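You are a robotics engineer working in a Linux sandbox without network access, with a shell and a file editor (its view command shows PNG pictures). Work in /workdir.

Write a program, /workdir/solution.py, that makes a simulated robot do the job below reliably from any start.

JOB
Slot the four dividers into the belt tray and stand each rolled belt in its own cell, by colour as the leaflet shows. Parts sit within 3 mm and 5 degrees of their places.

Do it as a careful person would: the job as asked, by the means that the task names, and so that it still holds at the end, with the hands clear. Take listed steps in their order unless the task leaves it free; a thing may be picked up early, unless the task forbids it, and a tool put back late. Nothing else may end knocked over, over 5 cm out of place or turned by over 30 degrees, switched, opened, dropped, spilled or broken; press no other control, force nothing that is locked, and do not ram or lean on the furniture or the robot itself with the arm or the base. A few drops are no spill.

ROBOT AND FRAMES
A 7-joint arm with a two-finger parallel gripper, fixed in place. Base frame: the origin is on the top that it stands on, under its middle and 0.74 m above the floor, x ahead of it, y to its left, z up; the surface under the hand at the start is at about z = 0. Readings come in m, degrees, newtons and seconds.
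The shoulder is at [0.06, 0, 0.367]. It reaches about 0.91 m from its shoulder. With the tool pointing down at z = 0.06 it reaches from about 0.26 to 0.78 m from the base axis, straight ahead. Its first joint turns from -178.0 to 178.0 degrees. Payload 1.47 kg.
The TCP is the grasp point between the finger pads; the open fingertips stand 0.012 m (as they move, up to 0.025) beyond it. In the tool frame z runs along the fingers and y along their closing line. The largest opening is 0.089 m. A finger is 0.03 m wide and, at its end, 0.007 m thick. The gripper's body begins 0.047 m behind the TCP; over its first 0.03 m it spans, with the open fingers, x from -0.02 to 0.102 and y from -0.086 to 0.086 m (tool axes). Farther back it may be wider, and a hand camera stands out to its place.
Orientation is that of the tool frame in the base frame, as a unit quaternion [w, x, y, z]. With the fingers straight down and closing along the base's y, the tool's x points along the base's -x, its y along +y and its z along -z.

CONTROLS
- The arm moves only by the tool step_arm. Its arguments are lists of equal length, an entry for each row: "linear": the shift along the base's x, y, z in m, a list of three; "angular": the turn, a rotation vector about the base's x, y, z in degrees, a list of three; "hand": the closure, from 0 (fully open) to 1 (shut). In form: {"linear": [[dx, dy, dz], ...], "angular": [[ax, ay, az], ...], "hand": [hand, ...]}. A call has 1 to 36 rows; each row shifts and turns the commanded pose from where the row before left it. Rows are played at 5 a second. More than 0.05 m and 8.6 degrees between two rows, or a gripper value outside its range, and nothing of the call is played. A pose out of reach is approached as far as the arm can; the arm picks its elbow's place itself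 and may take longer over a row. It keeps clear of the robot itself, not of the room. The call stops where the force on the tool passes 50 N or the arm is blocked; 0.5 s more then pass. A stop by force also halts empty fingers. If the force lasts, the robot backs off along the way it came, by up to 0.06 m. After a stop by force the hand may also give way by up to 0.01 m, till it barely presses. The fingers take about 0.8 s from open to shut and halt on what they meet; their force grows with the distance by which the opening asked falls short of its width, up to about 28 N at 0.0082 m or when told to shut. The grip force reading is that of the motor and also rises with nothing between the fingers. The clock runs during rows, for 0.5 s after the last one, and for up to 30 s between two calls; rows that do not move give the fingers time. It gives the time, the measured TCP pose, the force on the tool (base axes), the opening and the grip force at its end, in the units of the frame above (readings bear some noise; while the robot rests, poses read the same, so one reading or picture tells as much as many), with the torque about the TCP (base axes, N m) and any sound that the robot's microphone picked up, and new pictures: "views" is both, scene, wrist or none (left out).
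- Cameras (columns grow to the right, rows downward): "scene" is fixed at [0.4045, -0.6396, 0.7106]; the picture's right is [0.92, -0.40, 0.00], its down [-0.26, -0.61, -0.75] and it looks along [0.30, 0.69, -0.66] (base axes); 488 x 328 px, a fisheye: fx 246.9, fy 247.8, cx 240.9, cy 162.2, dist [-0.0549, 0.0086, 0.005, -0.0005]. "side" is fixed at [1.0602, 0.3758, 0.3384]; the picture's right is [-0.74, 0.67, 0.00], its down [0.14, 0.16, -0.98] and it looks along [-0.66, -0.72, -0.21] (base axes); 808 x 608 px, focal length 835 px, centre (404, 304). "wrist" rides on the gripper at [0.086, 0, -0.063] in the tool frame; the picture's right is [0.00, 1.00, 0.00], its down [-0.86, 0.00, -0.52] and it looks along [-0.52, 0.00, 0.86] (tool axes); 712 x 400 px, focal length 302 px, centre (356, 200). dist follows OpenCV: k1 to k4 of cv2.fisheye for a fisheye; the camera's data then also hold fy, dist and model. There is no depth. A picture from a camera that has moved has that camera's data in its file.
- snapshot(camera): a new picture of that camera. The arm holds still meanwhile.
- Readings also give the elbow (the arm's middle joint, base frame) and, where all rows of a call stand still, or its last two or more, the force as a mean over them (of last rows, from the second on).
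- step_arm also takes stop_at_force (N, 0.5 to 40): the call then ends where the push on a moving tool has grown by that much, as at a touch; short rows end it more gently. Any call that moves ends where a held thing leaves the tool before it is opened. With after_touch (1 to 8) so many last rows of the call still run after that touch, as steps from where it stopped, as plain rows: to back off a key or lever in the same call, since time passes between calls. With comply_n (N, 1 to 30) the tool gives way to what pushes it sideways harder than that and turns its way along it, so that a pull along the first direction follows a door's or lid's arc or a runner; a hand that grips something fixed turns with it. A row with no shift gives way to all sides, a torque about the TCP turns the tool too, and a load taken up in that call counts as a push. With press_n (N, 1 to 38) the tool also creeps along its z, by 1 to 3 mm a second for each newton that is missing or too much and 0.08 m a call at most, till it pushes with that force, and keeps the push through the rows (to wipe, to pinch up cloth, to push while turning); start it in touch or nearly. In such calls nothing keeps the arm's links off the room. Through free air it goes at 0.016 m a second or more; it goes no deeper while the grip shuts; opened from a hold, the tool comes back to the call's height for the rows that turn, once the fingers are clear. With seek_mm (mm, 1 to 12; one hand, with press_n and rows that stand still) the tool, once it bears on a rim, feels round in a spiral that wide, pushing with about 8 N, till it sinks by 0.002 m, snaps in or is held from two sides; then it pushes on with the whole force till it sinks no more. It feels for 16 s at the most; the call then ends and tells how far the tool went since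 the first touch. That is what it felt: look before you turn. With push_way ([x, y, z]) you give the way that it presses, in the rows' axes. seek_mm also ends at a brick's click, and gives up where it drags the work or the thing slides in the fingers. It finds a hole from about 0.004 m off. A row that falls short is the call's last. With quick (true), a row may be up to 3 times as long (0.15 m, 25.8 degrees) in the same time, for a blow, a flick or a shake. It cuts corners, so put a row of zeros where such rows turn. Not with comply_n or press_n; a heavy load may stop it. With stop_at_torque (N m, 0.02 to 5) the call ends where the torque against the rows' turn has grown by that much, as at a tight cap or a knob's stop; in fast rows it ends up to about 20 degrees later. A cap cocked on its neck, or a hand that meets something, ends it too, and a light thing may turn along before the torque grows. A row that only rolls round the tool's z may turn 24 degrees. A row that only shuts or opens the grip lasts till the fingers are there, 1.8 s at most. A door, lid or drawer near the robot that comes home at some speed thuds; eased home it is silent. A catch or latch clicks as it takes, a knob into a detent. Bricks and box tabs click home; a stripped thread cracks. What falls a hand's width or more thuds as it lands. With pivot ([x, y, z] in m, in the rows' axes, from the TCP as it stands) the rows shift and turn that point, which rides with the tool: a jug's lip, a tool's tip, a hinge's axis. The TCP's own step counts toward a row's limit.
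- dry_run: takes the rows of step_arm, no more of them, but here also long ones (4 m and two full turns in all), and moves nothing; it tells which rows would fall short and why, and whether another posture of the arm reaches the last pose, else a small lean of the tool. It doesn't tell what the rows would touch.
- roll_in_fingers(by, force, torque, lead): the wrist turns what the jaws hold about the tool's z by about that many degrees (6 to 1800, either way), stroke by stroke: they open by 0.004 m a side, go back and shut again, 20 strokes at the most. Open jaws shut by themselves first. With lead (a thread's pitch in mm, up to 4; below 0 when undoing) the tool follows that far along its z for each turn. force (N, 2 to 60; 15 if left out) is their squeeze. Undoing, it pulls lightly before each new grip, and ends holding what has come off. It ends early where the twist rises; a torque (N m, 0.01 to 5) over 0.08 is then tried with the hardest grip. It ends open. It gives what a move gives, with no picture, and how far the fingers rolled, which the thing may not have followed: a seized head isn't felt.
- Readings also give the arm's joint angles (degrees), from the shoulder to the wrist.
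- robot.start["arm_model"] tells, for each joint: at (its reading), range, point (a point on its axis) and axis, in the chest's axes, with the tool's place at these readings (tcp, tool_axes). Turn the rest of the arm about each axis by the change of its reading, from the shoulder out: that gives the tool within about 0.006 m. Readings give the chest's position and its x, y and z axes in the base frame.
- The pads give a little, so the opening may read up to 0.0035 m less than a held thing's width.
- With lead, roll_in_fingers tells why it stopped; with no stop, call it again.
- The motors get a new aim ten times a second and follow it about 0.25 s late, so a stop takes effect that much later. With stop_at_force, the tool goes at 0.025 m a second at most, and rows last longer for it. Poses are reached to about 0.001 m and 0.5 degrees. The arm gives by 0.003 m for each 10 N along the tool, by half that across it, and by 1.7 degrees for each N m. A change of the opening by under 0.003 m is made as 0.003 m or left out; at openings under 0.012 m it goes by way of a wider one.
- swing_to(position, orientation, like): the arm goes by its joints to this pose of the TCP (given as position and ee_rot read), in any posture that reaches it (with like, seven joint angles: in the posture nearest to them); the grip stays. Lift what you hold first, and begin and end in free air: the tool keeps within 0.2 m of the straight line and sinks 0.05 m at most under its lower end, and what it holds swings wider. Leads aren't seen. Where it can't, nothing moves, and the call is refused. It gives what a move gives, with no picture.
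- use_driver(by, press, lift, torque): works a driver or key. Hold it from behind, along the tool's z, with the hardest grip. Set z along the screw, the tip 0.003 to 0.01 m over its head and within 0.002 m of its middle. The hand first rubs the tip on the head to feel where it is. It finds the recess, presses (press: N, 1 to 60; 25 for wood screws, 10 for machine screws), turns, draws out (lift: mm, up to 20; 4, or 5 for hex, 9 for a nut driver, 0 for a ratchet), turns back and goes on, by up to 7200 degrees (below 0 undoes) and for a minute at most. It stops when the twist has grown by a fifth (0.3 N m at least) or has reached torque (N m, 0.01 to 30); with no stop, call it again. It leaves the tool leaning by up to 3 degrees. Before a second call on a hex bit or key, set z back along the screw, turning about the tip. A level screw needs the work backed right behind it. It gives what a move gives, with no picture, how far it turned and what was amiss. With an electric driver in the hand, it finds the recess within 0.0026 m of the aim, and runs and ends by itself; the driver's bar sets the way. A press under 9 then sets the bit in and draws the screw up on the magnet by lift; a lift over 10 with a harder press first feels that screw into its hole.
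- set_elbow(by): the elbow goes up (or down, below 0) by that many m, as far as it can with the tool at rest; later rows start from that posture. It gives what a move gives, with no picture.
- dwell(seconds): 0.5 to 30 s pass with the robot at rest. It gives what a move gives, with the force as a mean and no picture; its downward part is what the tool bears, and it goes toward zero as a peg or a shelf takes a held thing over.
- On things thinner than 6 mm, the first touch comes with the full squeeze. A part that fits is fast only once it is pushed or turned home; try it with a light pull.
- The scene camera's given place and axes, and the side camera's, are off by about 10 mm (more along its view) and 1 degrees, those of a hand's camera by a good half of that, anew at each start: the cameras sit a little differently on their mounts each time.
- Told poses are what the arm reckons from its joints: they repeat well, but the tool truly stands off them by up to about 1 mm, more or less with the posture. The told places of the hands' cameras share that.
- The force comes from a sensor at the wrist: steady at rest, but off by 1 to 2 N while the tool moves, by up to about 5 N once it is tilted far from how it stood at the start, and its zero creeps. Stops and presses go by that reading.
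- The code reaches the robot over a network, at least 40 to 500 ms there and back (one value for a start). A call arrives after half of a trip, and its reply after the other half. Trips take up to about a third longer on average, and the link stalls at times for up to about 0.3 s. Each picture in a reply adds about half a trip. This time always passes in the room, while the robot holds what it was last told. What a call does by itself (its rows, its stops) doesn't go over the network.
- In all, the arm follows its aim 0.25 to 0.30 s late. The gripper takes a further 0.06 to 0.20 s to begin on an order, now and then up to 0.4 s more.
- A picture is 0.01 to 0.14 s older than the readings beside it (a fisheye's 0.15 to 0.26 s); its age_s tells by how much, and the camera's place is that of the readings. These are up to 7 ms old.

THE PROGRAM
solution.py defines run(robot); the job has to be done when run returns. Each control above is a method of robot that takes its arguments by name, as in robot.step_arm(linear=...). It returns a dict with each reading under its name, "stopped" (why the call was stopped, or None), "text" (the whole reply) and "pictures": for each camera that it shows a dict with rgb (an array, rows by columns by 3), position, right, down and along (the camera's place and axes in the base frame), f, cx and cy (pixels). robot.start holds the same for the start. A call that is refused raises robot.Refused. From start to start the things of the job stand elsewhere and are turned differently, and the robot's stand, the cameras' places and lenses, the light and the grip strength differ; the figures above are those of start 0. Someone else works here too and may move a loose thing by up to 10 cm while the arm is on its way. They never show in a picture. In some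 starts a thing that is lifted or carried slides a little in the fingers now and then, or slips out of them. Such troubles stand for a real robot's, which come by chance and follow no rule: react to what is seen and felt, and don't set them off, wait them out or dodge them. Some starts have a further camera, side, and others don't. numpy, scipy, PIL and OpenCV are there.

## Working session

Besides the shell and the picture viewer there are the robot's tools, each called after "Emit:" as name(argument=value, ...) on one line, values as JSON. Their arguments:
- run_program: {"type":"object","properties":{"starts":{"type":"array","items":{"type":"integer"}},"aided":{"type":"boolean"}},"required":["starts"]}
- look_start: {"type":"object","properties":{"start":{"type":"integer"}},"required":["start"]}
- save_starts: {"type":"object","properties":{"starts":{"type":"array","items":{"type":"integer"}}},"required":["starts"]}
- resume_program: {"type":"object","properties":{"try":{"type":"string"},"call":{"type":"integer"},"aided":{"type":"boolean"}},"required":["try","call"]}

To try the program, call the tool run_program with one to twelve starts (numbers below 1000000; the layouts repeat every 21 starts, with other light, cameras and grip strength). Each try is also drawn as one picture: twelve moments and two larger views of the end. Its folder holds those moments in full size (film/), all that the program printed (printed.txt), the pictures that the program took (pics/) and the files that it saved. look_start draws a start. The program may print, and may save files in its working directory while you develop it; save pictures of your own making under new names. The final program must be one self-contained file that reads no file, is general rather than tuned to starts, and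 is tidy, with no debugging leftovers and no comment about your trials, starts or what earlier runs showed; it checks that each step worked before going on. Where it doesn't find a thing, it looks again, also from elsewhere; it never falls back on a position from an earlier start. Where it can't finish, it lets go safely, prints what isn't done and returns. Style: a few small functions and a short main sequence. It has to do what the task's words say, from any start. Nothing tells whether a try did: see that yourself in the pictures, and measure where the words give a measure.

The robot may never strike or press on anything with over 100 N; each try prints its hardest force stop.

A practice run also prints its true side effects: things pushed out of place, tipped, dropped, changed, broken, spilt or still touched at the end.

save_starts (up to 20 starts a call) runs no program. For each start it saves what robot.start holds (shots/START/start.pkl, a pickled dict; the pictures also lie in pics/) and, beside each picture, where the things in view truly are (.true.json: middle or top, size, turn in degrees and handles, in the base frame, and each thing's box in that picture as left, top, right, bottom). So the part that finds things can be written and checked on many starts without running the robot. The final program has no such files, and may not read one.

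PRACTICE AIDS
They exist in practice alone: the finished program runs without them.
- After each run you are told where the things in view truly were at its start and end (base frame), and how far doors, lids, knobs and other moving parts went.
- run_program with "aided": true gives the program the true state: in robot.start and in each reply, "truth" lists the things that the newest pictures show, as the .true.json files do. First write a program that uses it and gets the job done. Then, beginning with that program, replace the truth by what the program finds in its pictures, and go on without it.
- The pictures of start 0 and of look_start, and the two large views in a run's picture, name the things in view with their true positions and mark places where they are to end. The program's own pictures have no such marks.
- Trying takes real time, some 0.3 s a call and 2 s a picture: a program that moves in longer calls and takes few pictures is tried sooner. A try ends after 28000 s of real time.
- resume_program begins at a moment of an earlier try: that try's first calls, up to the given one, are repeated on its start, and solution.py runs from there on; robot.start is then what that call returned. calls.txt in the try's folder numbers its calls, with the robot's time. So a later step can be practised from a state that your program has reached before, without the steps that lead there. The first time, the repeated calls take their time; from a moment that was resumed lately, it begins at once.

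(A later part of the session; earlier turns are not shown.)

View /workdir/v/a.png

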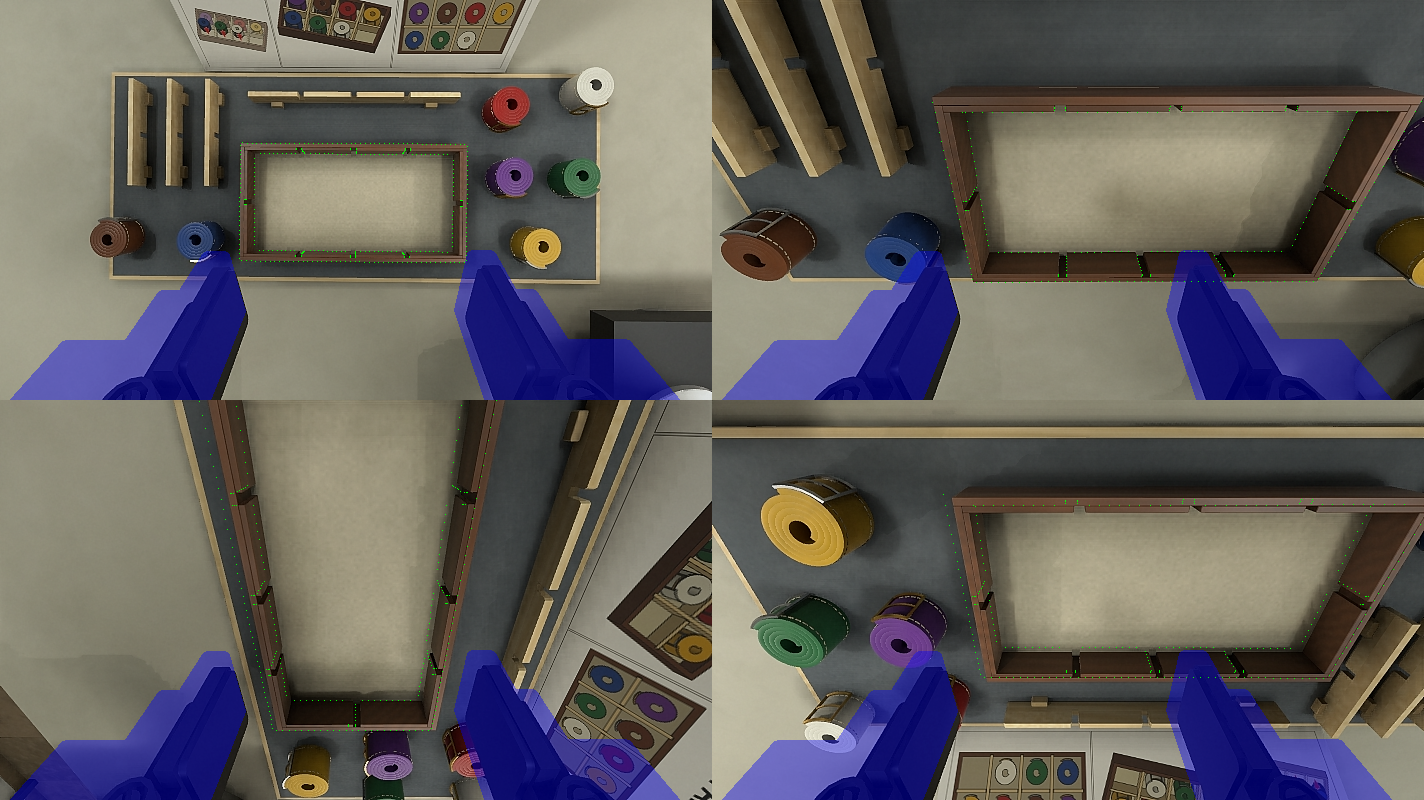

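```bash
cd /workdir && cat build.sh && cat p1_geom.py && cat p2_vision.py
```

```text
#!/bin/bash
cd /workdir; cat p1_geom.py <(echo; echo) p2_vision.py p3_arm.py p4_parts.py p5_bench.py p6_job.py > core.py
python3 -c "import core" && wc -l core.py
"""Slot the dividers into the belt tray and stand the belt rolls in it as the leaflet shows.

Poses are 4x4 matrices in the base frame; lengths are in metres and angles in degrees.
The tray's and the board's frames lie on the table, x along them and y toward the leaflet.
A divider's or roll's frame lies in the middle of its top face.
"""
from collections import namedtuple
from contextlib import suppress
from itertools import islice, product

import cv2
import numpy as np
from scipy.optimize import least_squares, linear_sum_assignment
from scipy.spatial.transform import Rotation

MM = 0.001
X, Y, Z = np.eye(3)

# The kit.
BOARD_HALF, BOARD_TOP = np.array([0.340, 0.145]), 0.011
TRAY_HALF, TRAY_WALL, TRAY_FLOOR, TRAY_TOP = np.array([0.144, 0.075]), 0.009, 0.017, 0.045
PITCH, GROOVE, NOTCH_MOUTH = 0.069, 0.0068, 0.0046
LONG, SHORT, THICK, TALL = 0.277, 0.139, 0.006, 0.028
ROLL_RADIUS, ROLL_TALL, HOLE_AT = 0.0235, 0.035, np.array([-0.0006, 0.0009, 0])
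BUCKLE_RADIUS, BUCKLE_AT = 0.0277, -26
CELLS = PITCH * np.array([(x, 0.5) for x in (-1.5, -0.5, 0.5, 1.5)] + [(x, -0.5) for x in (1.5, 0.5, -0.5, -1.5)])
LEAFLET_LEAN, LEAFLET_TOP, PRINT_SCALE = 30, 0.265, 0.479
HUES = {"purple": (0.26, -0.53), "brown": (0.34, 0.14), "red": (0.65, 0.0), "yellow": (0.19, 0.51),
        "white": (-0.01, 0.0), "green": (-0.41, 0.27), "blue": (-0.17, -0.44), None: (0.06, 0.15)}

# The robot.
SHOULDER = np.array([0.06, 0.0, 0.367])
UPPER_ARM, FOREARM, FOREARM_CRANK = 0.2977, 0.3513, 12.75
WRIST_BEHIND, WRIST_ASIDE, WIDEST = 0.247, 0.076, 0.0888


# ---------------------------------------------------------------- geometry

def frame(shift=(0, 0, 0), turn=(0, 0, 0)):
    pose = np.eye(4)
    pose[:3, :3] = Rotation.from_rotvec(turn, degrees=True).as_matrix()
    pose[:3, 3] = shift
    return pose


def flat(x=0, y=0, z=0, yaw=0):
    return frame((x, y, z), (0, 0, yaw))


def inv(pose):
    return np.linalg.inv(pose)


def apply(pose, points):
    return np.asarray(points) @ pose[:3, :3].T + pose[:3, 3]


def turn_of(pose):
    return Rotation.from_matrix(pose[:3, :3]).as_rotvec(degrees=True)


def yaw_of(pose):
    return np.degrees(np.arctan2(pose[1, 0] - pose[0, 1], pose[0, 0] + pose[1, 1]))


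def tilt_of(pose):
    return np.degrees(np.arccos(np.clip(pose[2, 2], -1, 1)))


def heading(yaw):
    return np.array([np.cos(np.radians(yaw)), np.sin(np.radians(yaw)), 0])


def unit(vector):
    return vector / np.linalg.norm(vector)


def wrap(angle):
    return (angle + 180) % 360 - 180


def gap(a, b):
    """Distance and angle between two poses."""
    return np.linalg.norm(a[:3, 3] - b[:3, 3]), np.linalg.norm(turn_of(inv(a) @ b))


def raised(pose, by):
    return flat(z=by) @ pose


def on_table(pose):
    return flat(*pose[:2, 3], 0, yaw_of(pose))


def facing_like(pose, yaw):
    """The pose, or the pose turned by half a turn, whichever is nearer to that yaw."""
    return pose @ flat(yaw=180 * (abs(wrap(yaw_of(pose) - yaw)) > 90))


def filled(low, high, step=np.inf):
    """A grid of points through the box with these corners; without a step, its eight corners."""
    return np.array(list(product(*(np.linspace(a, b, 2 + int(abs(b - a) / step)) for a, b in zip(low, high)))))


# A top face, a rectangle grown by a radius, with all that lies under it.
Block = namedtuple("Block", "pose half radius")
FLIP = frame(turn=(180, 0, 0))
CAMERA = frame((0.086, 0, -0.064), (0, -31.1, 0)) @ flat(yaw=90)
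ROBOT_STAND = [Block(flat(0, 0.038, 0.10), (0.135, 0.173), 0.003), Block(flat(z=0.35), (0.06, 0), 0.075)]


def hand_pose(point, yaw, tilt=0):
    """Fingers down with the camera's side toward yaw; tilt raises the camera's side."""
    return flat(*point, yaw) @ frame(turn=(0, -tilt, 0)) @ FLIP


def camera_on(point, yaw, distance, tilt=0):
    """The hand pose that has the point in the middle of the wrist picture."""
    return hand_pose(point, yaw, tilt) @ frame(-apply(CAMERA, distance * Z))


def fingertip(width):
    """How far the fingertips stand beyond the TCP at this opening."""
    return np.interp(width, (0.018, 0.035, 0.047, 0.058, 0.071, WIDEST),
                     (0.025, 0.0244, 0.0231, 0.0213, 0.0183, 0.012))


def finger_boxes(width):
    """The pads, the fingers behind them and their knuckles, as pairs of corners in the tool frame."""
    tip, inner = fingertip(width), width / 2
    return [((-half, side * inner, tip - back), (half, side * (inner + thick), tip - front))
            for side in (-1, 1)
            for half, thick, front, back in ((0.015, 0.007, 0, 0.018), (0.015, 0.013, 0.018, 0.036),
                                             (0.017, 0.027, 0.036, 0.060))]


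def hand_points(width):
    """Points all through the fingers and the gripper's body, in the tool frame."""
    span = max(0.058, width / 2 + 0.044)
    body = [((-0.03, -span, -0.08), (0.11, span, -0.042)), ((-0.05, -0.06, -0.25), (0.11, 0.06, -0.08))]
    return np.vstack([filled(*box, 0.0075) for box in finger_boxes(width)] + [filled(*box, 0.025) for box in body])


def distance(blocks, points):
    """The least room between the points and the blocks."""
    def to(block):
        local = apply(inv(block.pose), points)
        beside = np.linalg.norm(np.maximum(abs(local[:, :2]) - block.half, 0), axis=1) - block.radius
        return np.maximum(beside, local[:, 2]).min()
    return min(map(to, blocks), default=np.inf)
# ---------------------------------------------------------------- pictures

class View:
    """A wrist picture; mount is the camera's true pose in its told one."""

    def __init__(self, reply, mount):
        picture = reply["pictures"]["wrist"]
        self.rgb = np.asarray(picture["rgb"], np.float32)
        self.focal, self.centre = picture["f"], np.array([picture["cx"], picture["cy"]]) - 0.5
        axes = Rotation.from_matrix(np.column_stack([picture[name] for name in ("right", "down", "along")]))
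        self.tool = frame(reply["position"], axes.as_rotvec(degrees=True)) @ inv(frame(turn=turn_of(CAMERA)))
        self.told, self.width = self.tool @ CAMERA, reply["gripper_width"]
        self.remount(mount)

    def remount(self, mount):
        self.pose = self.told @ mount
        self.free = np.ones(self.rgb.shape[:2], np.uint8)
        for box in finger_boxes(self.width):
            self.cover(apply(self.tool, filled(*box)))

    def cover(self, points):
        """Leave out what lies behind the convex body with these corners."""
        if apply(inv(self.pose), points)[:, 2].min() > 0.005:
            hull = cv2.convexHull(self.pixels(points).round().astype(np.int32))
            cv2.fillConvexPoly(self.free, hull, 0)
            cv2.polylines(self.free, [hull], True, 0, 7)

    def pixels(self, points):
        seen = apply(inv(self.pose), points)
        return self.focal * seen[..., :2] / np.maximum(seen[..., 2:], 1e-3) + self.centre

    def colours(self, pixels):
        """Colours at a 2-D array of pixels, and which of these are in view."""
        pixels = pixels.astype(np.float32)
        return (cv2.remap(self.rgb, pixels, None, cv2.INTER_LINEAR, borderMode=cv2.BORDER_REPLICATE),
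                cv2.remap(self.free, pixels, None, cv2.INTER_NEAREST) > 0)

    def plan(self, plane, half, step):
        """The picture laid onto the plane's x and y: colours, which are in view, and their places."""
        xs, ys = (np.arange(-round(h / step), round(h / step) + 1) * step for h in half)
        places = np.stack(np.broadcast_arrays(xs[None], ys[:, None], 0.0), -1).astype(np.float32)
        return *self.colours(self.pixels(apply(plane, places))), places


def told_pose(reply):
    w, *vector = reply["ee_rot"]
    return frame(reply["position"], Rotation.from_quat([*vector, w]).as_rotvec(degrees=True))


# ---------------------------------------------------------------- fitting known shapes to edges

# Points on a shape's edges, the edges' directions, the ways off the shape across them,
# and the colour direction in which the shape stands out there (zero if unknown).
Edges = namedtuple("Edges", "at along off tint")
Fit = namedtuple("Fit", "pose quality")
BROWN, WOOD, DARK, ANY = np.array([(1, -0.6, -0.6), (1, 0.3, -0.9), (-1, -1, -1), (0, 0, 0)], float)


def line(start, end, off, tint, step):
    start, end = np.asarray(start, float), np.asarray(end, float)
    count = max(2, round(np.linalg.norm(end - start) / step))
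    at = start + (np.arange(count)[:, None] + 0.5) / count * (end - start)
    return Edges(at, *(np.tile(v, (count, 1)) for v in (end - start, off, tint)))


def uprights(edges):
    """Lines down a part's side, each given by a point on it and the way off it."""
    return [line(at - Z * (at[2] + 0.003), at - Z * (at[2] + 0.026), off, ANY, 0.0023) for at, off in edges]


def joined(parts):
    return Edges(*(np.concatenate(field) for field in zip(*parts)))


def rectangle_sides(half):
    """Outward normal, direction, distance from the middle and half length of each side."""
    return [(sign * normal, along, half[i], half[1 - i])
            for i, (normal, along) in enumerate(((X, Y), (Y, X))) for sign in (-1, 1)]


def board_edges(eye):
    return joined(line(n * (d - 0.005) - t * h + Z * BOARD_TOP, n * (d - 0.005) + t * h + Z * BOARD_TOP,
                       n, DARK, 0.01) for n, t, d, h in rectangle_sides(BOARD_HALF))


def tray_edges(eye):
    parts = []
    for n, t, d, h in rectangle_sides(TRAY_HALF):
        if eye @ n < d:
            parts.append(line(n * d - t * h + Z * TRAY_TOP, n * d + t * h + Z * TRAY_TOP, n, BROWN, 0.006))
        inside = eye @ n < d - TRAY_WALL
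        face = n * (d - TRAY_WALL)
        rim = face + Z * (TRAY_FLOOR + 0.5 * MM if inside else TRAY_TOP)
        for middle in np.arange(PITCH / 2 - h + 0.006, h, PITCH):
            ends = [t * (middle + side * (PITCH - GROOVE) / 2) for side in (-1, 1)]
            parts.append(line(rim + ends[0] + t * 0.004, rim + ends[1] - t * 0.004, -n, BROWN, 0.006))
            for side, end in zip((-1, 1), ends):
                if abs(end @ t) < h - 0.02:
                    top = face + end + Z * TRAY_TOP
                    parts.append(line(top + n * 0.5 * MM, top + n * 3.5 * MM, side * t, ANY, MM))
                    if inside and side * (eye - top) @ t < 0:
                        parts.append(line(top - Z * 0.002, top - Z * 0.024, side * t, ANY, 0.004))
    return joined(parts)


def divider_edges(length):
    notches = (-PITCH, 0, PITCH) if length == LONG else ()
    stops = [-length / 2] + [n + side * NOTCH_MOUTH for n in notches for side in (-1, 1)] + [length / 2]

    def edges(eye):
        parts, across = [], []
        for side in (-1, 1):
            face = Y * side * THICK / 2
            parts += [line(face + X * a, face + X * b, side * Y, WOOD, 0.003)
                      for a, b in zip(stops[::2], stops[1::2])]
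            if side * eye[1] > 0.03:
                parts.append(line(face + (-length / 2, 0, MM - TALL), face + (length / 2, 0, MM - TALL),
                                  -Z, WOOD, 0.008))
            across.append((side * length / 2, 0, side * X, WOOD))
            if side * eye[0] > length / 2 + 0.01:
                across.append((side * length / 2, MM - TALL, -Z, WOOD))
                parts += uprights((X * side * length / 2 + off * THICK / 2, off) for off in (-Y, Y))
        for notch, side in product(notches, (-1, 1)):
            chamfer_hidden = side * (eye[0] - notch) > eye[2] / 2
            half, z = (NOTCH_MOUTH, 0) if chamfer_hidden else (GROOVE / 2, -0.0023)
            across.append((notch + side * half, z, -side * X, -DARK))
        return joined(parts + [line((x, -0.002, z), (x, 0.002, z), off, tint, 0.5 * MM) for x, z, off, tint in across])
    return edges


def arc(angles, radii, z, outward, tint=ANY):
    ray = np.column_stack([np.cos(np.radians(angles)), np.sin(np.radians(angles)), 0 * angles])
    return Edges(ray * np.reshape(radii, (-1, 1)) + Z * z, np.cross(Z, ray), outward * ray,
                 np.tile(tint, (len(ray), 1)))


def spiral(angles):
    """Radius of the roll's outer turn, from the belt's end round to it again."""
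    return 0.0219 + 0.0036 * (angles % 360) / 360


def roll_flanks(eye):
    """The two outlines of the roll's side, the near part of its foot, and the buckle's uprights."""
    facing = np.degrees(np.arctan2(eye[1], eye[0]))
    half = np.degrees(np.arccos(min(1, ROLL_RADIUS / np.hypot(*eye[:2]))))
    if half < 45:
        return []
    angles = facing + np.linspace(-half, half, 15)
    foot = arc(angles, np.where(abs(wrap(angles - BUCKLE_AT)) < 30, BUCKLE_RADIUS, spiral(angles)), MM - ROLL_TALL, 1)
    angles = BUCKLE_AT + np.array([-29.8, -24.7, 24.7, 29.8])
    buckle = arc(angles[abs(wrap(angles - facing)) < half - 15], BUCKLE_RADIUS, 0, 1)
    return [foot] + uprights(zip(foot.at[::14], foot.off[::14])) + uprights(zip(buckle.at, buckle.along))


def roll_top_edges(eye):
    outer, inner, buckle = np.arange(6, 360, 5.0), np.arange(-135, 205, 10.0), np.arange(-53, 3, 5.0)
    ends = [(0, 0.0226, 0.0245, 1, ANY), (214, 0.0059, 0.0078, -1, -DARK),
            (-56.3, 0.0258, 0.0274, -1, ANY), (4.8, 0.0258, 0.0274, 1, ANY)]
    return joined([arc(outer, spiral(outer), 0, 1), arc(inner, 0.0063 + 0.0037 * inner / 360, 0, -1, -DARK),
                   arc(buckle, BUCKLE_RADIUS, 0.3 * MM, 1)]
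                  + [line(heading(angle) * start, heading(angle) * end, heading(angle + 90 * side), tint, 0.2 * MM)
                     for angle, start, end, side, tint in ends])


def roll_edges(eye):
    return joined([roll_top_edges(eye)] + roll_flanks(eye))


def match_edges(view, shape, pose, reach):
    """For the shape's points in view: the points, the picture's edges near them, their normals and strengths."""
    edges = shape(apply(inv(pose), view.pose[:3, 3]))
    at = view.pixels(apply(pose, edges.at))
    along, off = (view.pixels(apply(pose, edges.at + 1e-4 * way)) - at for way in (edges.along, edges.off))
    along /= np.linalg.norm(along, axis=1, keepdims=True) + 1e-12
    normal = along[:, ::-1] * (1, -1)
    normal *= np.sign((normal * off).sum(1, keepdims=True))
    steps = np.arange(-reach - 1.5, reach + 1.6, 0.5)
    strips = [view.colours(at[:, None] + steps[:, None] * normal[:, None] + k * along[:, None]) for k in (-1, 0, 1)]
    profile, shown = np.mean([colours for colours, _ in strips], 0), strips[1][1].all(1)
    drop = profile[:, :-4] + profile[:, 1:-3] - profile[:, 3:-1] - profile[:, 4:]
    strength = np.linalg.norm(drop, axis=2) / (profile.mean((1, 2))[:, None] + 40)
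    strength *= np.where((drop * edges.tint[:, None]).sum(2) < 0, 0.15, 1)
    before, peak, after = strength[:, :-2], strength[:, 1:-1], strength[:, 2:]
    steps = steps[3:-3]
    merit = np.sqrt(peak) * (peak >= before) * (peak >= after) * np.exp(-0.7 * (steps / reach) ** 2)
    best = np.arange(len(at)), merit.argmax(1)
    shift = steps[best[1]] + 0.25 * np.clip((after - before)[best] / ((2 * peak - before - after)[best] + 1e-9), -1, 1)
    weight = (merit[best] > 0) * np.minimum(peak[best] / 0.3, 1)
    return edges.at[shown], (at + shift[:, None] * normal)[shown], normal[shown], weight[shown]


def fit(views, shape, pose, spread, reaches, mount_spread=None):
    """Move the shape onto the edges seen in the views.

    spread is how far the pose may be off along (mm) and about (degrees) its own axes, and reaches are the
    search widths in pixels. With mount_spread the views' common camera mount is fitted, too.
    """
    scale = np.concatenate([spread, mount_spread or [0] * 6]) * np.tile([MM] * 3 + [1] * 3, 2)
    mount, free = inv(views[0].told) @ views[0].pose, np.flatnonzero(scale)

    def moved(amounts):
        change = np.zeros(12)
        change[free] = amounts * scale[free]
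        if mount_spread:
            for view in views:
                view.pose = view.told @ mount @ frame(change[6:9], change[9:])
        return pose @ frame(change[:3], change[3:6])

    def misses(amounts):
        placed = moved(amounts)
        return np.concatenate([((view.pixels(apply(placed, at)) - found) * normal).sum(1)
                               for view, (at, found, normal, _) in zip(views, matches)])

    amounts, prior = np.zeros(len(free)), np.eye(len(free))
    for reach in reaches:
        matches = [match_edges(view, shape, moved(amounts), reach) for view in views]
        strength = np.concatenate([match[3] for match in matches])
        if len(strength) < 20:
            return Fit(pose, 0.0)
        miss = misses(amounts)
        slopes = np.column_stack([(misses(amounts + 0.01 * way) - miss) / 0.01 for way in prior])
        step = np.zeros(len(free))
        for softness in (0.6, 0.4, 0.3, 0.25):
            weight = 0.5 * strength / (1 + ((miss + slopes @ step) / (softness * reach)) ** 2) ** 2
            step = -np.linalg.solve(slopes.T * weight @ slopes + prior, slopes.T * weight @ miss + amounts)
        amounts += step
    agreement = np.exp(-(misses(amounts) / (0.5 * reaches[-1])) ** 2)
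    return Fit(moved(amounts), float(np.mean(strength * agreement)))


def best_of(fits):
    return max(fits, key=lambda found: found.quality, default=Fit(None, 0.0))


def fit_mount(views, tray):
    """Fit the tray in each view alone, then the camera's mount on which all views agree; gives the tray."""
    corners = filled((*-TRAY_HALF, TRAY_FLOOR), (*TRAY_HALF, TRAY_TOP))
    starts = [tray @ flat(x, y) for x, y in product(np.linspace(-0.028, 0.028, 5), repeat=2)]
    seen = [inv(view.pose) @ best_of(fit([view], tray_edges, start, (8, 8, 8, 1, 1, 2), (14, 9, 5, 3, 2))
                                     for start in starts).pose for view in views]

    def poses(p):
        return frame(p[:3] * 0.006, p[3:6] * 0.6), tray @ flat(p[6] * 0.02, p[7] * 0.02, 0, p[8])

    def misses(p):
        mount, placed = poses(p)
        return np.r_[p, np.ravel([apply(view.told @ mount @ pose, corners) - apply(placed, corners)
                                  for view, pose in zip(views, seen)]) / 0.002]

    mount, placed = poses(least_squares(misses, np.zeros(9), loss="soft_l1").x)
    for view in views:
        view.remount(mount)
    return fit(views, tray_edges, placed, (3, 3, 0, 0, 0, 1), (9, 5, 3, 2, 2), (3, 3, 3, 0.6, 0.6, 0.6))


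# ---------------------------------------------------------------- searching pictures

MAT, TABLE, PAPER = (70, 73, 76), (175, 168, 145), (200, 200, 195)
WALNUT, FELT, BEECH = (105, 68, 52), (180, 168, 135), (215, 185, 135)


def tones(rgb):
    """Lightness, redness and yellowness, on which exposure and colour cast act as mere offsets."""
    mix = np.array([(0.3, 0.4, 0.3), (2.5, -2.5, 0), (0, 1.5, -1.5)], np.float32)
    return np.log(np.asarray(rgb, np.float32) + 12) @ mix.T


def peaks(score, least, count):
    rows, columns = np.nonzero((score >= cv2.dilate(score, np.ones((9, 9)))) & (score > least))
    order = np.argsort(-score[rows, columns])[:count]
    return list(zip(rows[order], columns[order]))


def search(view, planes, half, step, bands, count=1):
    """The best places, on any of the planes, for nested rectangles given as (half size, colour or None)."""
    size = np.round(np.array(bands[0][0]) / step).astype(int)
    xs, ys = np.meshgrid(*(abs(np.arange(-n, n + 1)) * step for n in size))
    pattern, used = np.zeros(xs.shape + (3,), np.float32), np.zeros(xs.shape, np.float32)
    for (half_x, half_y), colour in bands:
        inside = (xs <= half_x + step / 4) & (ys <= half_y + step / 4)
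        pattern[inside], used[inside] = tones(colour or MAT), colour is not None
    pattern = (pattern - pattern[used > 0].mean(0)) * used[..., None]
    pattern /= np.sqrt((pattern ** 2).sum() * used.sum())
    found = []
    for plane in planes:
        rgb, shown, places = view.plan(plane, half, step)
        if shown.any():
            image = tones(rgb)
            image = (image - np.float32(cv2.mean(image, shown.view(np.uint8))[:3])) * shown[..., None]
            match = sum(cv2.filter2D(image[..., i], -1, pattern[..., i]) for i in range(3))
            mean, square = (cv2.filter2D(v, -1, used / used.sum()) for v in (image, (image ** 2).sum(2)))
            score = match / np.sqrt(np.maximum(square - (mean ** 2).sum(2), 0) + 0.02)
            found += [Fit(plane @ frame(places[at]), score[at]) for at in peaks(score, 0.3, count)]
    distinct = []
    for candidate in sorted(found, key=lambda f: -f.quality):
        if all(gap(candidate.pose, other.pose)[0] > 0.015 for other in distinct):
            distinct.append(candidate)
    return distinct[:count]


def level_planes(view, z, turn):
    """Level planes, turned in steps through half a turn, about the spot that the camera looks at."""
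    eye, axis = view.pose[:3, 3], view.pose[:3, 2]
    spot = eye + axis * (z - eye[2]) / axis[2]
    return [flat(*spot, yaw) for yaw in np.arange(0, 180, turn)]


def search_tray(view):
    bands = [(TRAY_HALF + 0.024, MAT), (TRAY_HALF + 0.006, None), (TRAY_HALF, WALNUT),
             (TRAY_HALF - 0.011, None), (TRAY_HALF - 0.022, FELT)]
    return best_of(fit([view], tray_edges, on_table(found.pose), (8, 8, 6, 0, 0, 3), (8, 5, 3, 2))
                   for found in search(view, level_planes(view, TRAY_TOP, 5), (0.6, 0.6), 0.005, bands, 3))


def search_board(view):
    bands = [(BOARD_HALF + 0.02, TABLE), (BOARD_HALF - 0.005, MAT), (BOARD_HALF - 0.025, None)]
    return best_of(fit([view], board_edges, on_table(found.pose), (8, 8, 0, 0, 0, 3), (10, 6, 3, 2))
                   for found in search(view, level_planes(view, BOARD_TOP, 4), (0.6, 0.6), 0.005, bands, 2))


def search_dividers(view, length):
    half = np.array([length, THICK]) / 2
    bands = [(half + (0.010, 0.006), (90, 80, 65)), (half, BEECH)]
    planes = level_planes(view, BOARD_TOP + TALL, 0.4 / length)
    return search(view, planes, [min(0.44, 1.4 * view.pose[2, 3])] * 2, 0.002, bands, 20)


def search_holes(view, plane, half):
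    """Everything on the plane that looks like a dark hole in an even ring of a roll's size."""
    step = 0.00125
    rgb, shown, places = view.plan(plane, (half, half), step)
    image = np.log(rgb + 25)
    radii = np.hypot(*np.meshgrid(*[np.arange(-16, 17, dtype=np.float32) * step] * 2))
    hole, ring = (inside / inside.sum() for inside in (radii < 0.0065, abs(radii - 0.014) < 0.0035))
    around = cv2.filter2D(image, -1, ring)
    unevenness = (cv2.filter2D(image ** 2, -1, ring) - around ** 2).mean(2)
    score = shown * (around - cv2.filter2D(image, -1, hole)).mean(2) / np.sqrt(unevenness + 0.1 ** 2)
    return [Fit(plane @ frame(places[at]), score[at]) for at in peaks(score, 3.2, 12)]


def ring_colour(view, pose, radii=(0.011, 0.0145, 0.018)):
    angles = np.arange(0, 360, 12.0)
    colours, shown = view.colours(view.pixels(apply(pose, [arc(angles, r, 0, 1).at for r in radii])))
    return np.median(colours[shown] if shown.any() else colours.reshape(-1, 3), 0)


def hue_misfits(colour, white):
    """How unlike each of the HUES this colour is."""
    red, green, blue = colour / white
    return np.linalg.norm(np.array([red - green, green - blue]) / max(red, green, blue) - list(HUES.values()), axis=1)


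def fit_roll(view, hole, shape, stances, spread):
    """The roll whose hole lies on the sight line to that pose; stances are heights of its top with leans."""
    eye, sight = view.pose[:3, 3], hole[:3, 3] - view.pose[:3, 3]
    reaches = np.array([4, 3, 2, 2]) * max(1, 0.19 / np.linalg.norm(sight))
    rough = [fit([view], shape, frame(eye + sight * (top - eye[2]) / sight[2], lean) @ flat(yaw=yaw) @ frame(-HOLE_AT),
                 spread, reaches[:2]) for top, lean in stances for yaw in range(0, 360, 10)]
    rough.sort(key=lambda found: -found.quality)
    return best_of(fit([view], shape, found.pose, spread, reaches) for found in rough[:8])


def leaflet_plane(board, back):
    """The leaflet's face, with its foot so far behind the board."""
    return board @ frame((0, BOARD_HALF[1] + back, 0), (90 - LEAFLET_LEAN) * X)


def search_panel(view, board):
    """The leaflet's picture of the finished tray from above."""
    half = TRAY_HALF * PRINT_SCALE
    bands = [(half + 0.005, PAPER), (half + MM, None), (half, WALNUT), (half - 0.0035, None)]
    planes = [leaflet_plane(board, back) @ flat(y=0.1, yaw=yaw)
              for back in (-0.004, 0.004, 0.012) for yaw in range(-4, 5)]
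    return best_of(search(view, planes, (0.32, 0.14), MM, bands))


def read_panel(view, panel):
    """The paper's white, and the colour of the belt in each cell (None in the empty one)."""
    rgb, shown, _ = view.plan(panel @ flat(y=-0.042), (0.06, 0.003), MM)
    white = np.median(rgb[shown], 0)
    printed = panel @ np.diag([PRINT_SCALE] * 3 + [1])
    misfits = np.array([hue_misfits(ring_colour(view, printed @ flat(*cell)), white) for cell in CELLS])
    cells, colours = linear_sum_assignment(misfits)
    return white, [list(HUES)[i] for i in colours] if misfits[cells, colours].max() < 0.2 else None
```

```bash
cd /workdir && cat p3_arm.py p4_parts.py
```

```text
# ---------------------------------------------------------------- the arm

class Trouble(Exception):
    """A step didn't work out."""


def bearing(pose):
    return np.degrees(np.arctan2(pose[1, 3] - SHOULDER[1], pose[0, 3] - SHOULDER[0]))


def twist(hand):
    """How far the camera's side is turned from pointing away from the shoulder."""
    return wrap(yaw_of(hand @ FLIP) - bearing(hand))


def posture(hand):
    """About how far the arm stretches for this pose with its elbow up, how its wrist bends, and its last joint."""
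    axis = hand[:3, 2]
    line_of_tool = hand[:3, 3] - WRIST_BEHIND * axis - SHOULDER
    outward = forearm = unit(line_of_tool * (1, 1, 0))
    for _ in range(4):
        aside = unit(np.cross(np.cross(axis, forearm + 0.3 * outward), axis))
        wrist = line_of_tool - WRIST_ASIDE * aside
        stretch, outward = np.linalg.norm(wrist), unit(wrist * (1, 1, 0))
        at_wrist = np.arccos(np.clip((FOREARM ** 2 + stretch ** 2 - UPPER_ARM ** 2) / (2 * FOREARM * stretch), -1, 1))
        dip = at_wrist + np.radians(FOREARM_CRANK) - np.arcsin(wrist[2] / stretch)
        forearm = np.cos(dip) * outward - np.sin(dip) * Z
    return stretch, *np.degrees([np.arctan2(forearm @ aside, forearm @ axis),
                                 np.arctan2(-aside @ hand[:3, 1], aside @ hand[:3, 0])])


def in_reach(hand, least_bend=-10):
    """A wrist that is nearly straight may flip over while the hand turns."""
    stretch, bend, last_joint = posture(hand)
    return 0.15 < stretch < 0.643 and bend > least_bend and max(abs(last_joint), abs(twist(hand))) < 160


def route(start, end, step=0.04):
    """Hand poses along a straight line, turning the way that keeps the last joint in its range."""
    yaw = yaw_of(start @ FLIP)
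    turn = twist(end) - twist(start) + wrap(bearing(end) - bearing(start))
    lean, end_lean = turn_of(start @ FLIP @ flat(yaw=-yaw)), turn_of(end @ FLIP @ flat(yaw=-yaw - turn))
    shift = end[:3, 3] - start[:3, 3]
    count = int(max(np.linalg.norm(shift) / step, (abs(turn) + np.linalg.norm(end_lean - lean)) / 8)) + 1
    return [frame(start[:3, 3] + t * shift, lean + t * (end_lean - lean)) @ flat(yaw=yaw + t * turn) @ FLIP
            for t in np.arange(1, count + 1) / count]


class Arm:
    """The robot with its commanded pose (aim), its measured pose (tool) and its latest reply."""

    def __init__(self, robot):
        self.robot, self.closure, self.mount = robot, 0.0, frame()
        self.note(robot.start)

    def note(self, reply, aim=None):
        self.reply, self.tool, self.width = reply, told_pose(reply), reply["gripper_width"]
        self.aim = self.tool if aim is None else aim

    def rows(self, poses):
        """The rows that lead through the poses, and where they end."""
        aim, linear, angular = self.aim, [], []
        for pose in poses:
            linear.append((pose[:3, 3] - aim[:3, 3]).round(4).tolist())
            angular.append(turn_of(pose @ inv(aim)).round(2).tolist())
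            aim = frame(aim[:3, 3] + linear[-1], angular[-1]) @ frame(turn=turn_of(aim))
        return dict(linear=linear, angular=angular, hand=[self.closure] * len(poses)), aim

    def can_follow(self, poses):
        rows, _ = self.rows(poses[::-(len(poses) // 36 + 1)][::-1])
        return "fall short" not in self.robot.dry_run(**rows)["text"]

    def play(self, poses, **options):
        """Go through the poses; False if the arm stopped on the way."""
        for first in range(0, len(poses), 36):
            rows, aim = self.rows(poses[first:first + 36])
            reply = self.robot.step_arm(**rows, views="none", **options)
            if reply["stopped"] or "out of reach" in reply["text"]:
                self.note(reply)
                return False
            self.note(reply, aim)
        return True

    def move(self, goal, step=0.04, **options):
        return self.play(route(self.aim, goal, step), **options)

    def swing(self, goal):
        """Go high over the table to the goal, with the elbow up."""
        *vector, w = Rotation.from_matrix(goal[:3, :3]).as_quat()
        try:
            self.note(self.robot.swing_to(position=goal[:3, 3].tolist(), orientation=[w, *vector],
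                                          like=[bearing(goal), -10, 0, 125, 0, 40, -twist(goal)]))
        except self.robot.Refused:
            self.move(goal)

    def rise_to(self, height, step=0.04):
        if self.aim[2, 3] < height - 0.005:
            self.move(raised(self.aim, height - self.aim[2, 3]), step)

    def unwind(self, way):
        """Take up a fresh posture, high over the table and looking that way."""
        self.rise_to(0.3)
        self.swing(hand_pose(apply(flat(*SHOULDER[:2], 0.40, way), 0.45 * X), way, 25))

    def grip(self, width):
        self.closure = round(max(0.0, 1 - width / WIDEST), 4)
        self.play([self.aim])

    def look(self):
        rows, aim = self.rows([self.aim])
        self.note(self.robot.step_arm(**rows, views="wrist"), aim)
        return View(self.reply, self.mount)

    def raise_elbow(self):
        """Bring the elbow back over the line from the shoulder to the hand."""
        for _ in range(3):
            if abs(flat(yaw=bearing(self.tool))[:3, 1] @ (self.reply["elbow"] - SHOULDER)) > 0.06:
                self.note(self.robot.set_elbow(by=0.3), self.aim)

    def settle(self, goal):
        """Come down onto the goal, again if need be, until the measured pose is exact sideways."""
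        aim = goal
        for _ in range(4):
            self.play(route(self.aim, raised(aim, 0.003), 0.02) + [raised(aim, 0.0015), aim])
            miss = (goal - self.tool)[:2, 3]
            if np.linalg.norm(miss) < 0.25 * MM:
                return
            aim = flat(*0.6 * miss) @ aim


# ---------------------------------------------------------------- the parts

# The hand's pose in the part's frame, and a lean of the whole hand that lasts only until the part is lifted.
Grip = namedtuple("Grip", "cost hand lean")
STANDING, IN_ANY_POSE = (2, 2, 0, 0, 0, 8), (3, 3, 4, 6, 6, 8)


class Part:
    """A loose part: seats are its right poses in the tray's frame, and pose is where it was last seen."""
    pose = None

    def body(self):
        half = np.add(self.half, self.radius)
        return filled((*-half, -self.tall), (*half, 0), 0.02)

    def seat_like(self, pose, tray):
        """The seat that is turned most like that pose."""
        return min((tray @ seat for seat in self.seats), key=lambda seat: gap(pose, seat)[1])

    def pinch(self, offset, depth, yaw, tilt):
        """The hand with the middle of its fingertips so far along and under the top face."""
        return flat(yaw=yaw) @ hand_pose((offset, 0, -depth), 0, tilt) @ frame(-Z * fingertip(self.width))

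    def near(self, view, guess):
        """Its pose if it stands within some millimetres of the guess."""
        return fit([view], self.edges, guess, self.shift, (8, 5, 3, 2, 2))

    def in_hand(self, view, grasp):
        """Its pose between the fingers: about as gripped, unless a slid pose fits clearly better."""
        edges = self.edges(apply(grasp @ inv(view.tool), view.pose[:3, 3]))
        steady = fit([view], lambda eye: edges, view.tool @ inv(grasp), self.give, (6, 4, 3, 3))
        slid = best_of(fit([view], lambda eye: edges, view.tool @ frame((x, 0, z), pitch * Y) @ inv(grasp), self.slide,
                           (12, 8, 5, 3, 3)) for x, z, pitch in product((0, -0.006, 0.006), (0, 0.005), (0, -7, 7)))
        return slid if slid.quality > steady.quality + 0.08 else steady


class Divider(Part):
    width, opening, tall, radius, drop = THICK, 0.022, TALL, 0, 0
    shift, give, slide = (4, 3, 0, 0, 0, 2), (1, 0.5, 0.3, 0.1, 0.2, 0.3), (3, 0.5, 3, 0.3, 3, 0.3)

    def __init__(self, name, length, x, yaw):
        self.name, self.length, self.half = name, length, (length / 2, THICK / 2)
        self.edges = divider_edges(length)
        self.seats = [flat(x, 0, TRAY_TOP, yaw + turn) for turn in (0, 180)]

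    def grips(self):
        """A short divider is held off its middle, where the long one crosses it."""
        offsets = {0.0: 0, 0.035: 1, -0.035: 1} if self.length == LONG else {0.024: 0, -0.024: 1, -0.034: 2}
        return [Grip(offsets[offset] + abs(tilt - 15) / 10 + abs(lean),
                     self.pinch(offset, 0.017 - 0.015 * np.sin(np.radians(tilt)), yaw, tilt),
                     frame(-0.008 * Z, lean * X) @ frame(0.008 * Z))
                for offset, yaw, tilt, lean in product(offsets, (0, 180), (0, 15, 25, 35), range(-12, 13, 2))]


class Roll(Part):
    width, opening, tall, half, radius, drop = 2 * ROLL_RADIUS, 0.061, ROLL_TALL, (0, 0), 0.027, 0.005
    shift, give, slide = (2, 2, 0.5, 0.5, 0.5, 0.3), (1.5, 1.5, 0.5, 0.5, 0.5, 1), (3, 3, 3, 4, 4, 3)
    edges = staticmethod(roll_edges)

    def __init__(self, colour, cell):
        self.name, self.colour = f"{colour} belt", colour
        self.seats = [flat(*cell, TRAY_FLOOR + ROLL_TALL, -87 - BUCKLE_AT)]

    def grips(self):
        """Best is a shallow, level grip beside the buckle: the fingers can't open inside a cell."""
        pinches = [(0.009, 0), (0.0075, 10), (0.0075, -10), (0.0052, 0)] + [(0.016, tilt) for tilt in range(-20, 50, 10)]
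        return [Grip(abs(np.sin(np.radians(yaw))) + abs(wrap(yaw)) / 600 + abs(tilt) / 20 + (tilt < 0) / 10
                     + 150 * abs(depth - 0.009) + 2 * (depth < 0.006),
                     self.pinch(0, depth, BUCKLE_AT + yaw, tilt), frame())
                for yaw, (depth, tilt) in product(range(0, 360, 15), pinches)]
```

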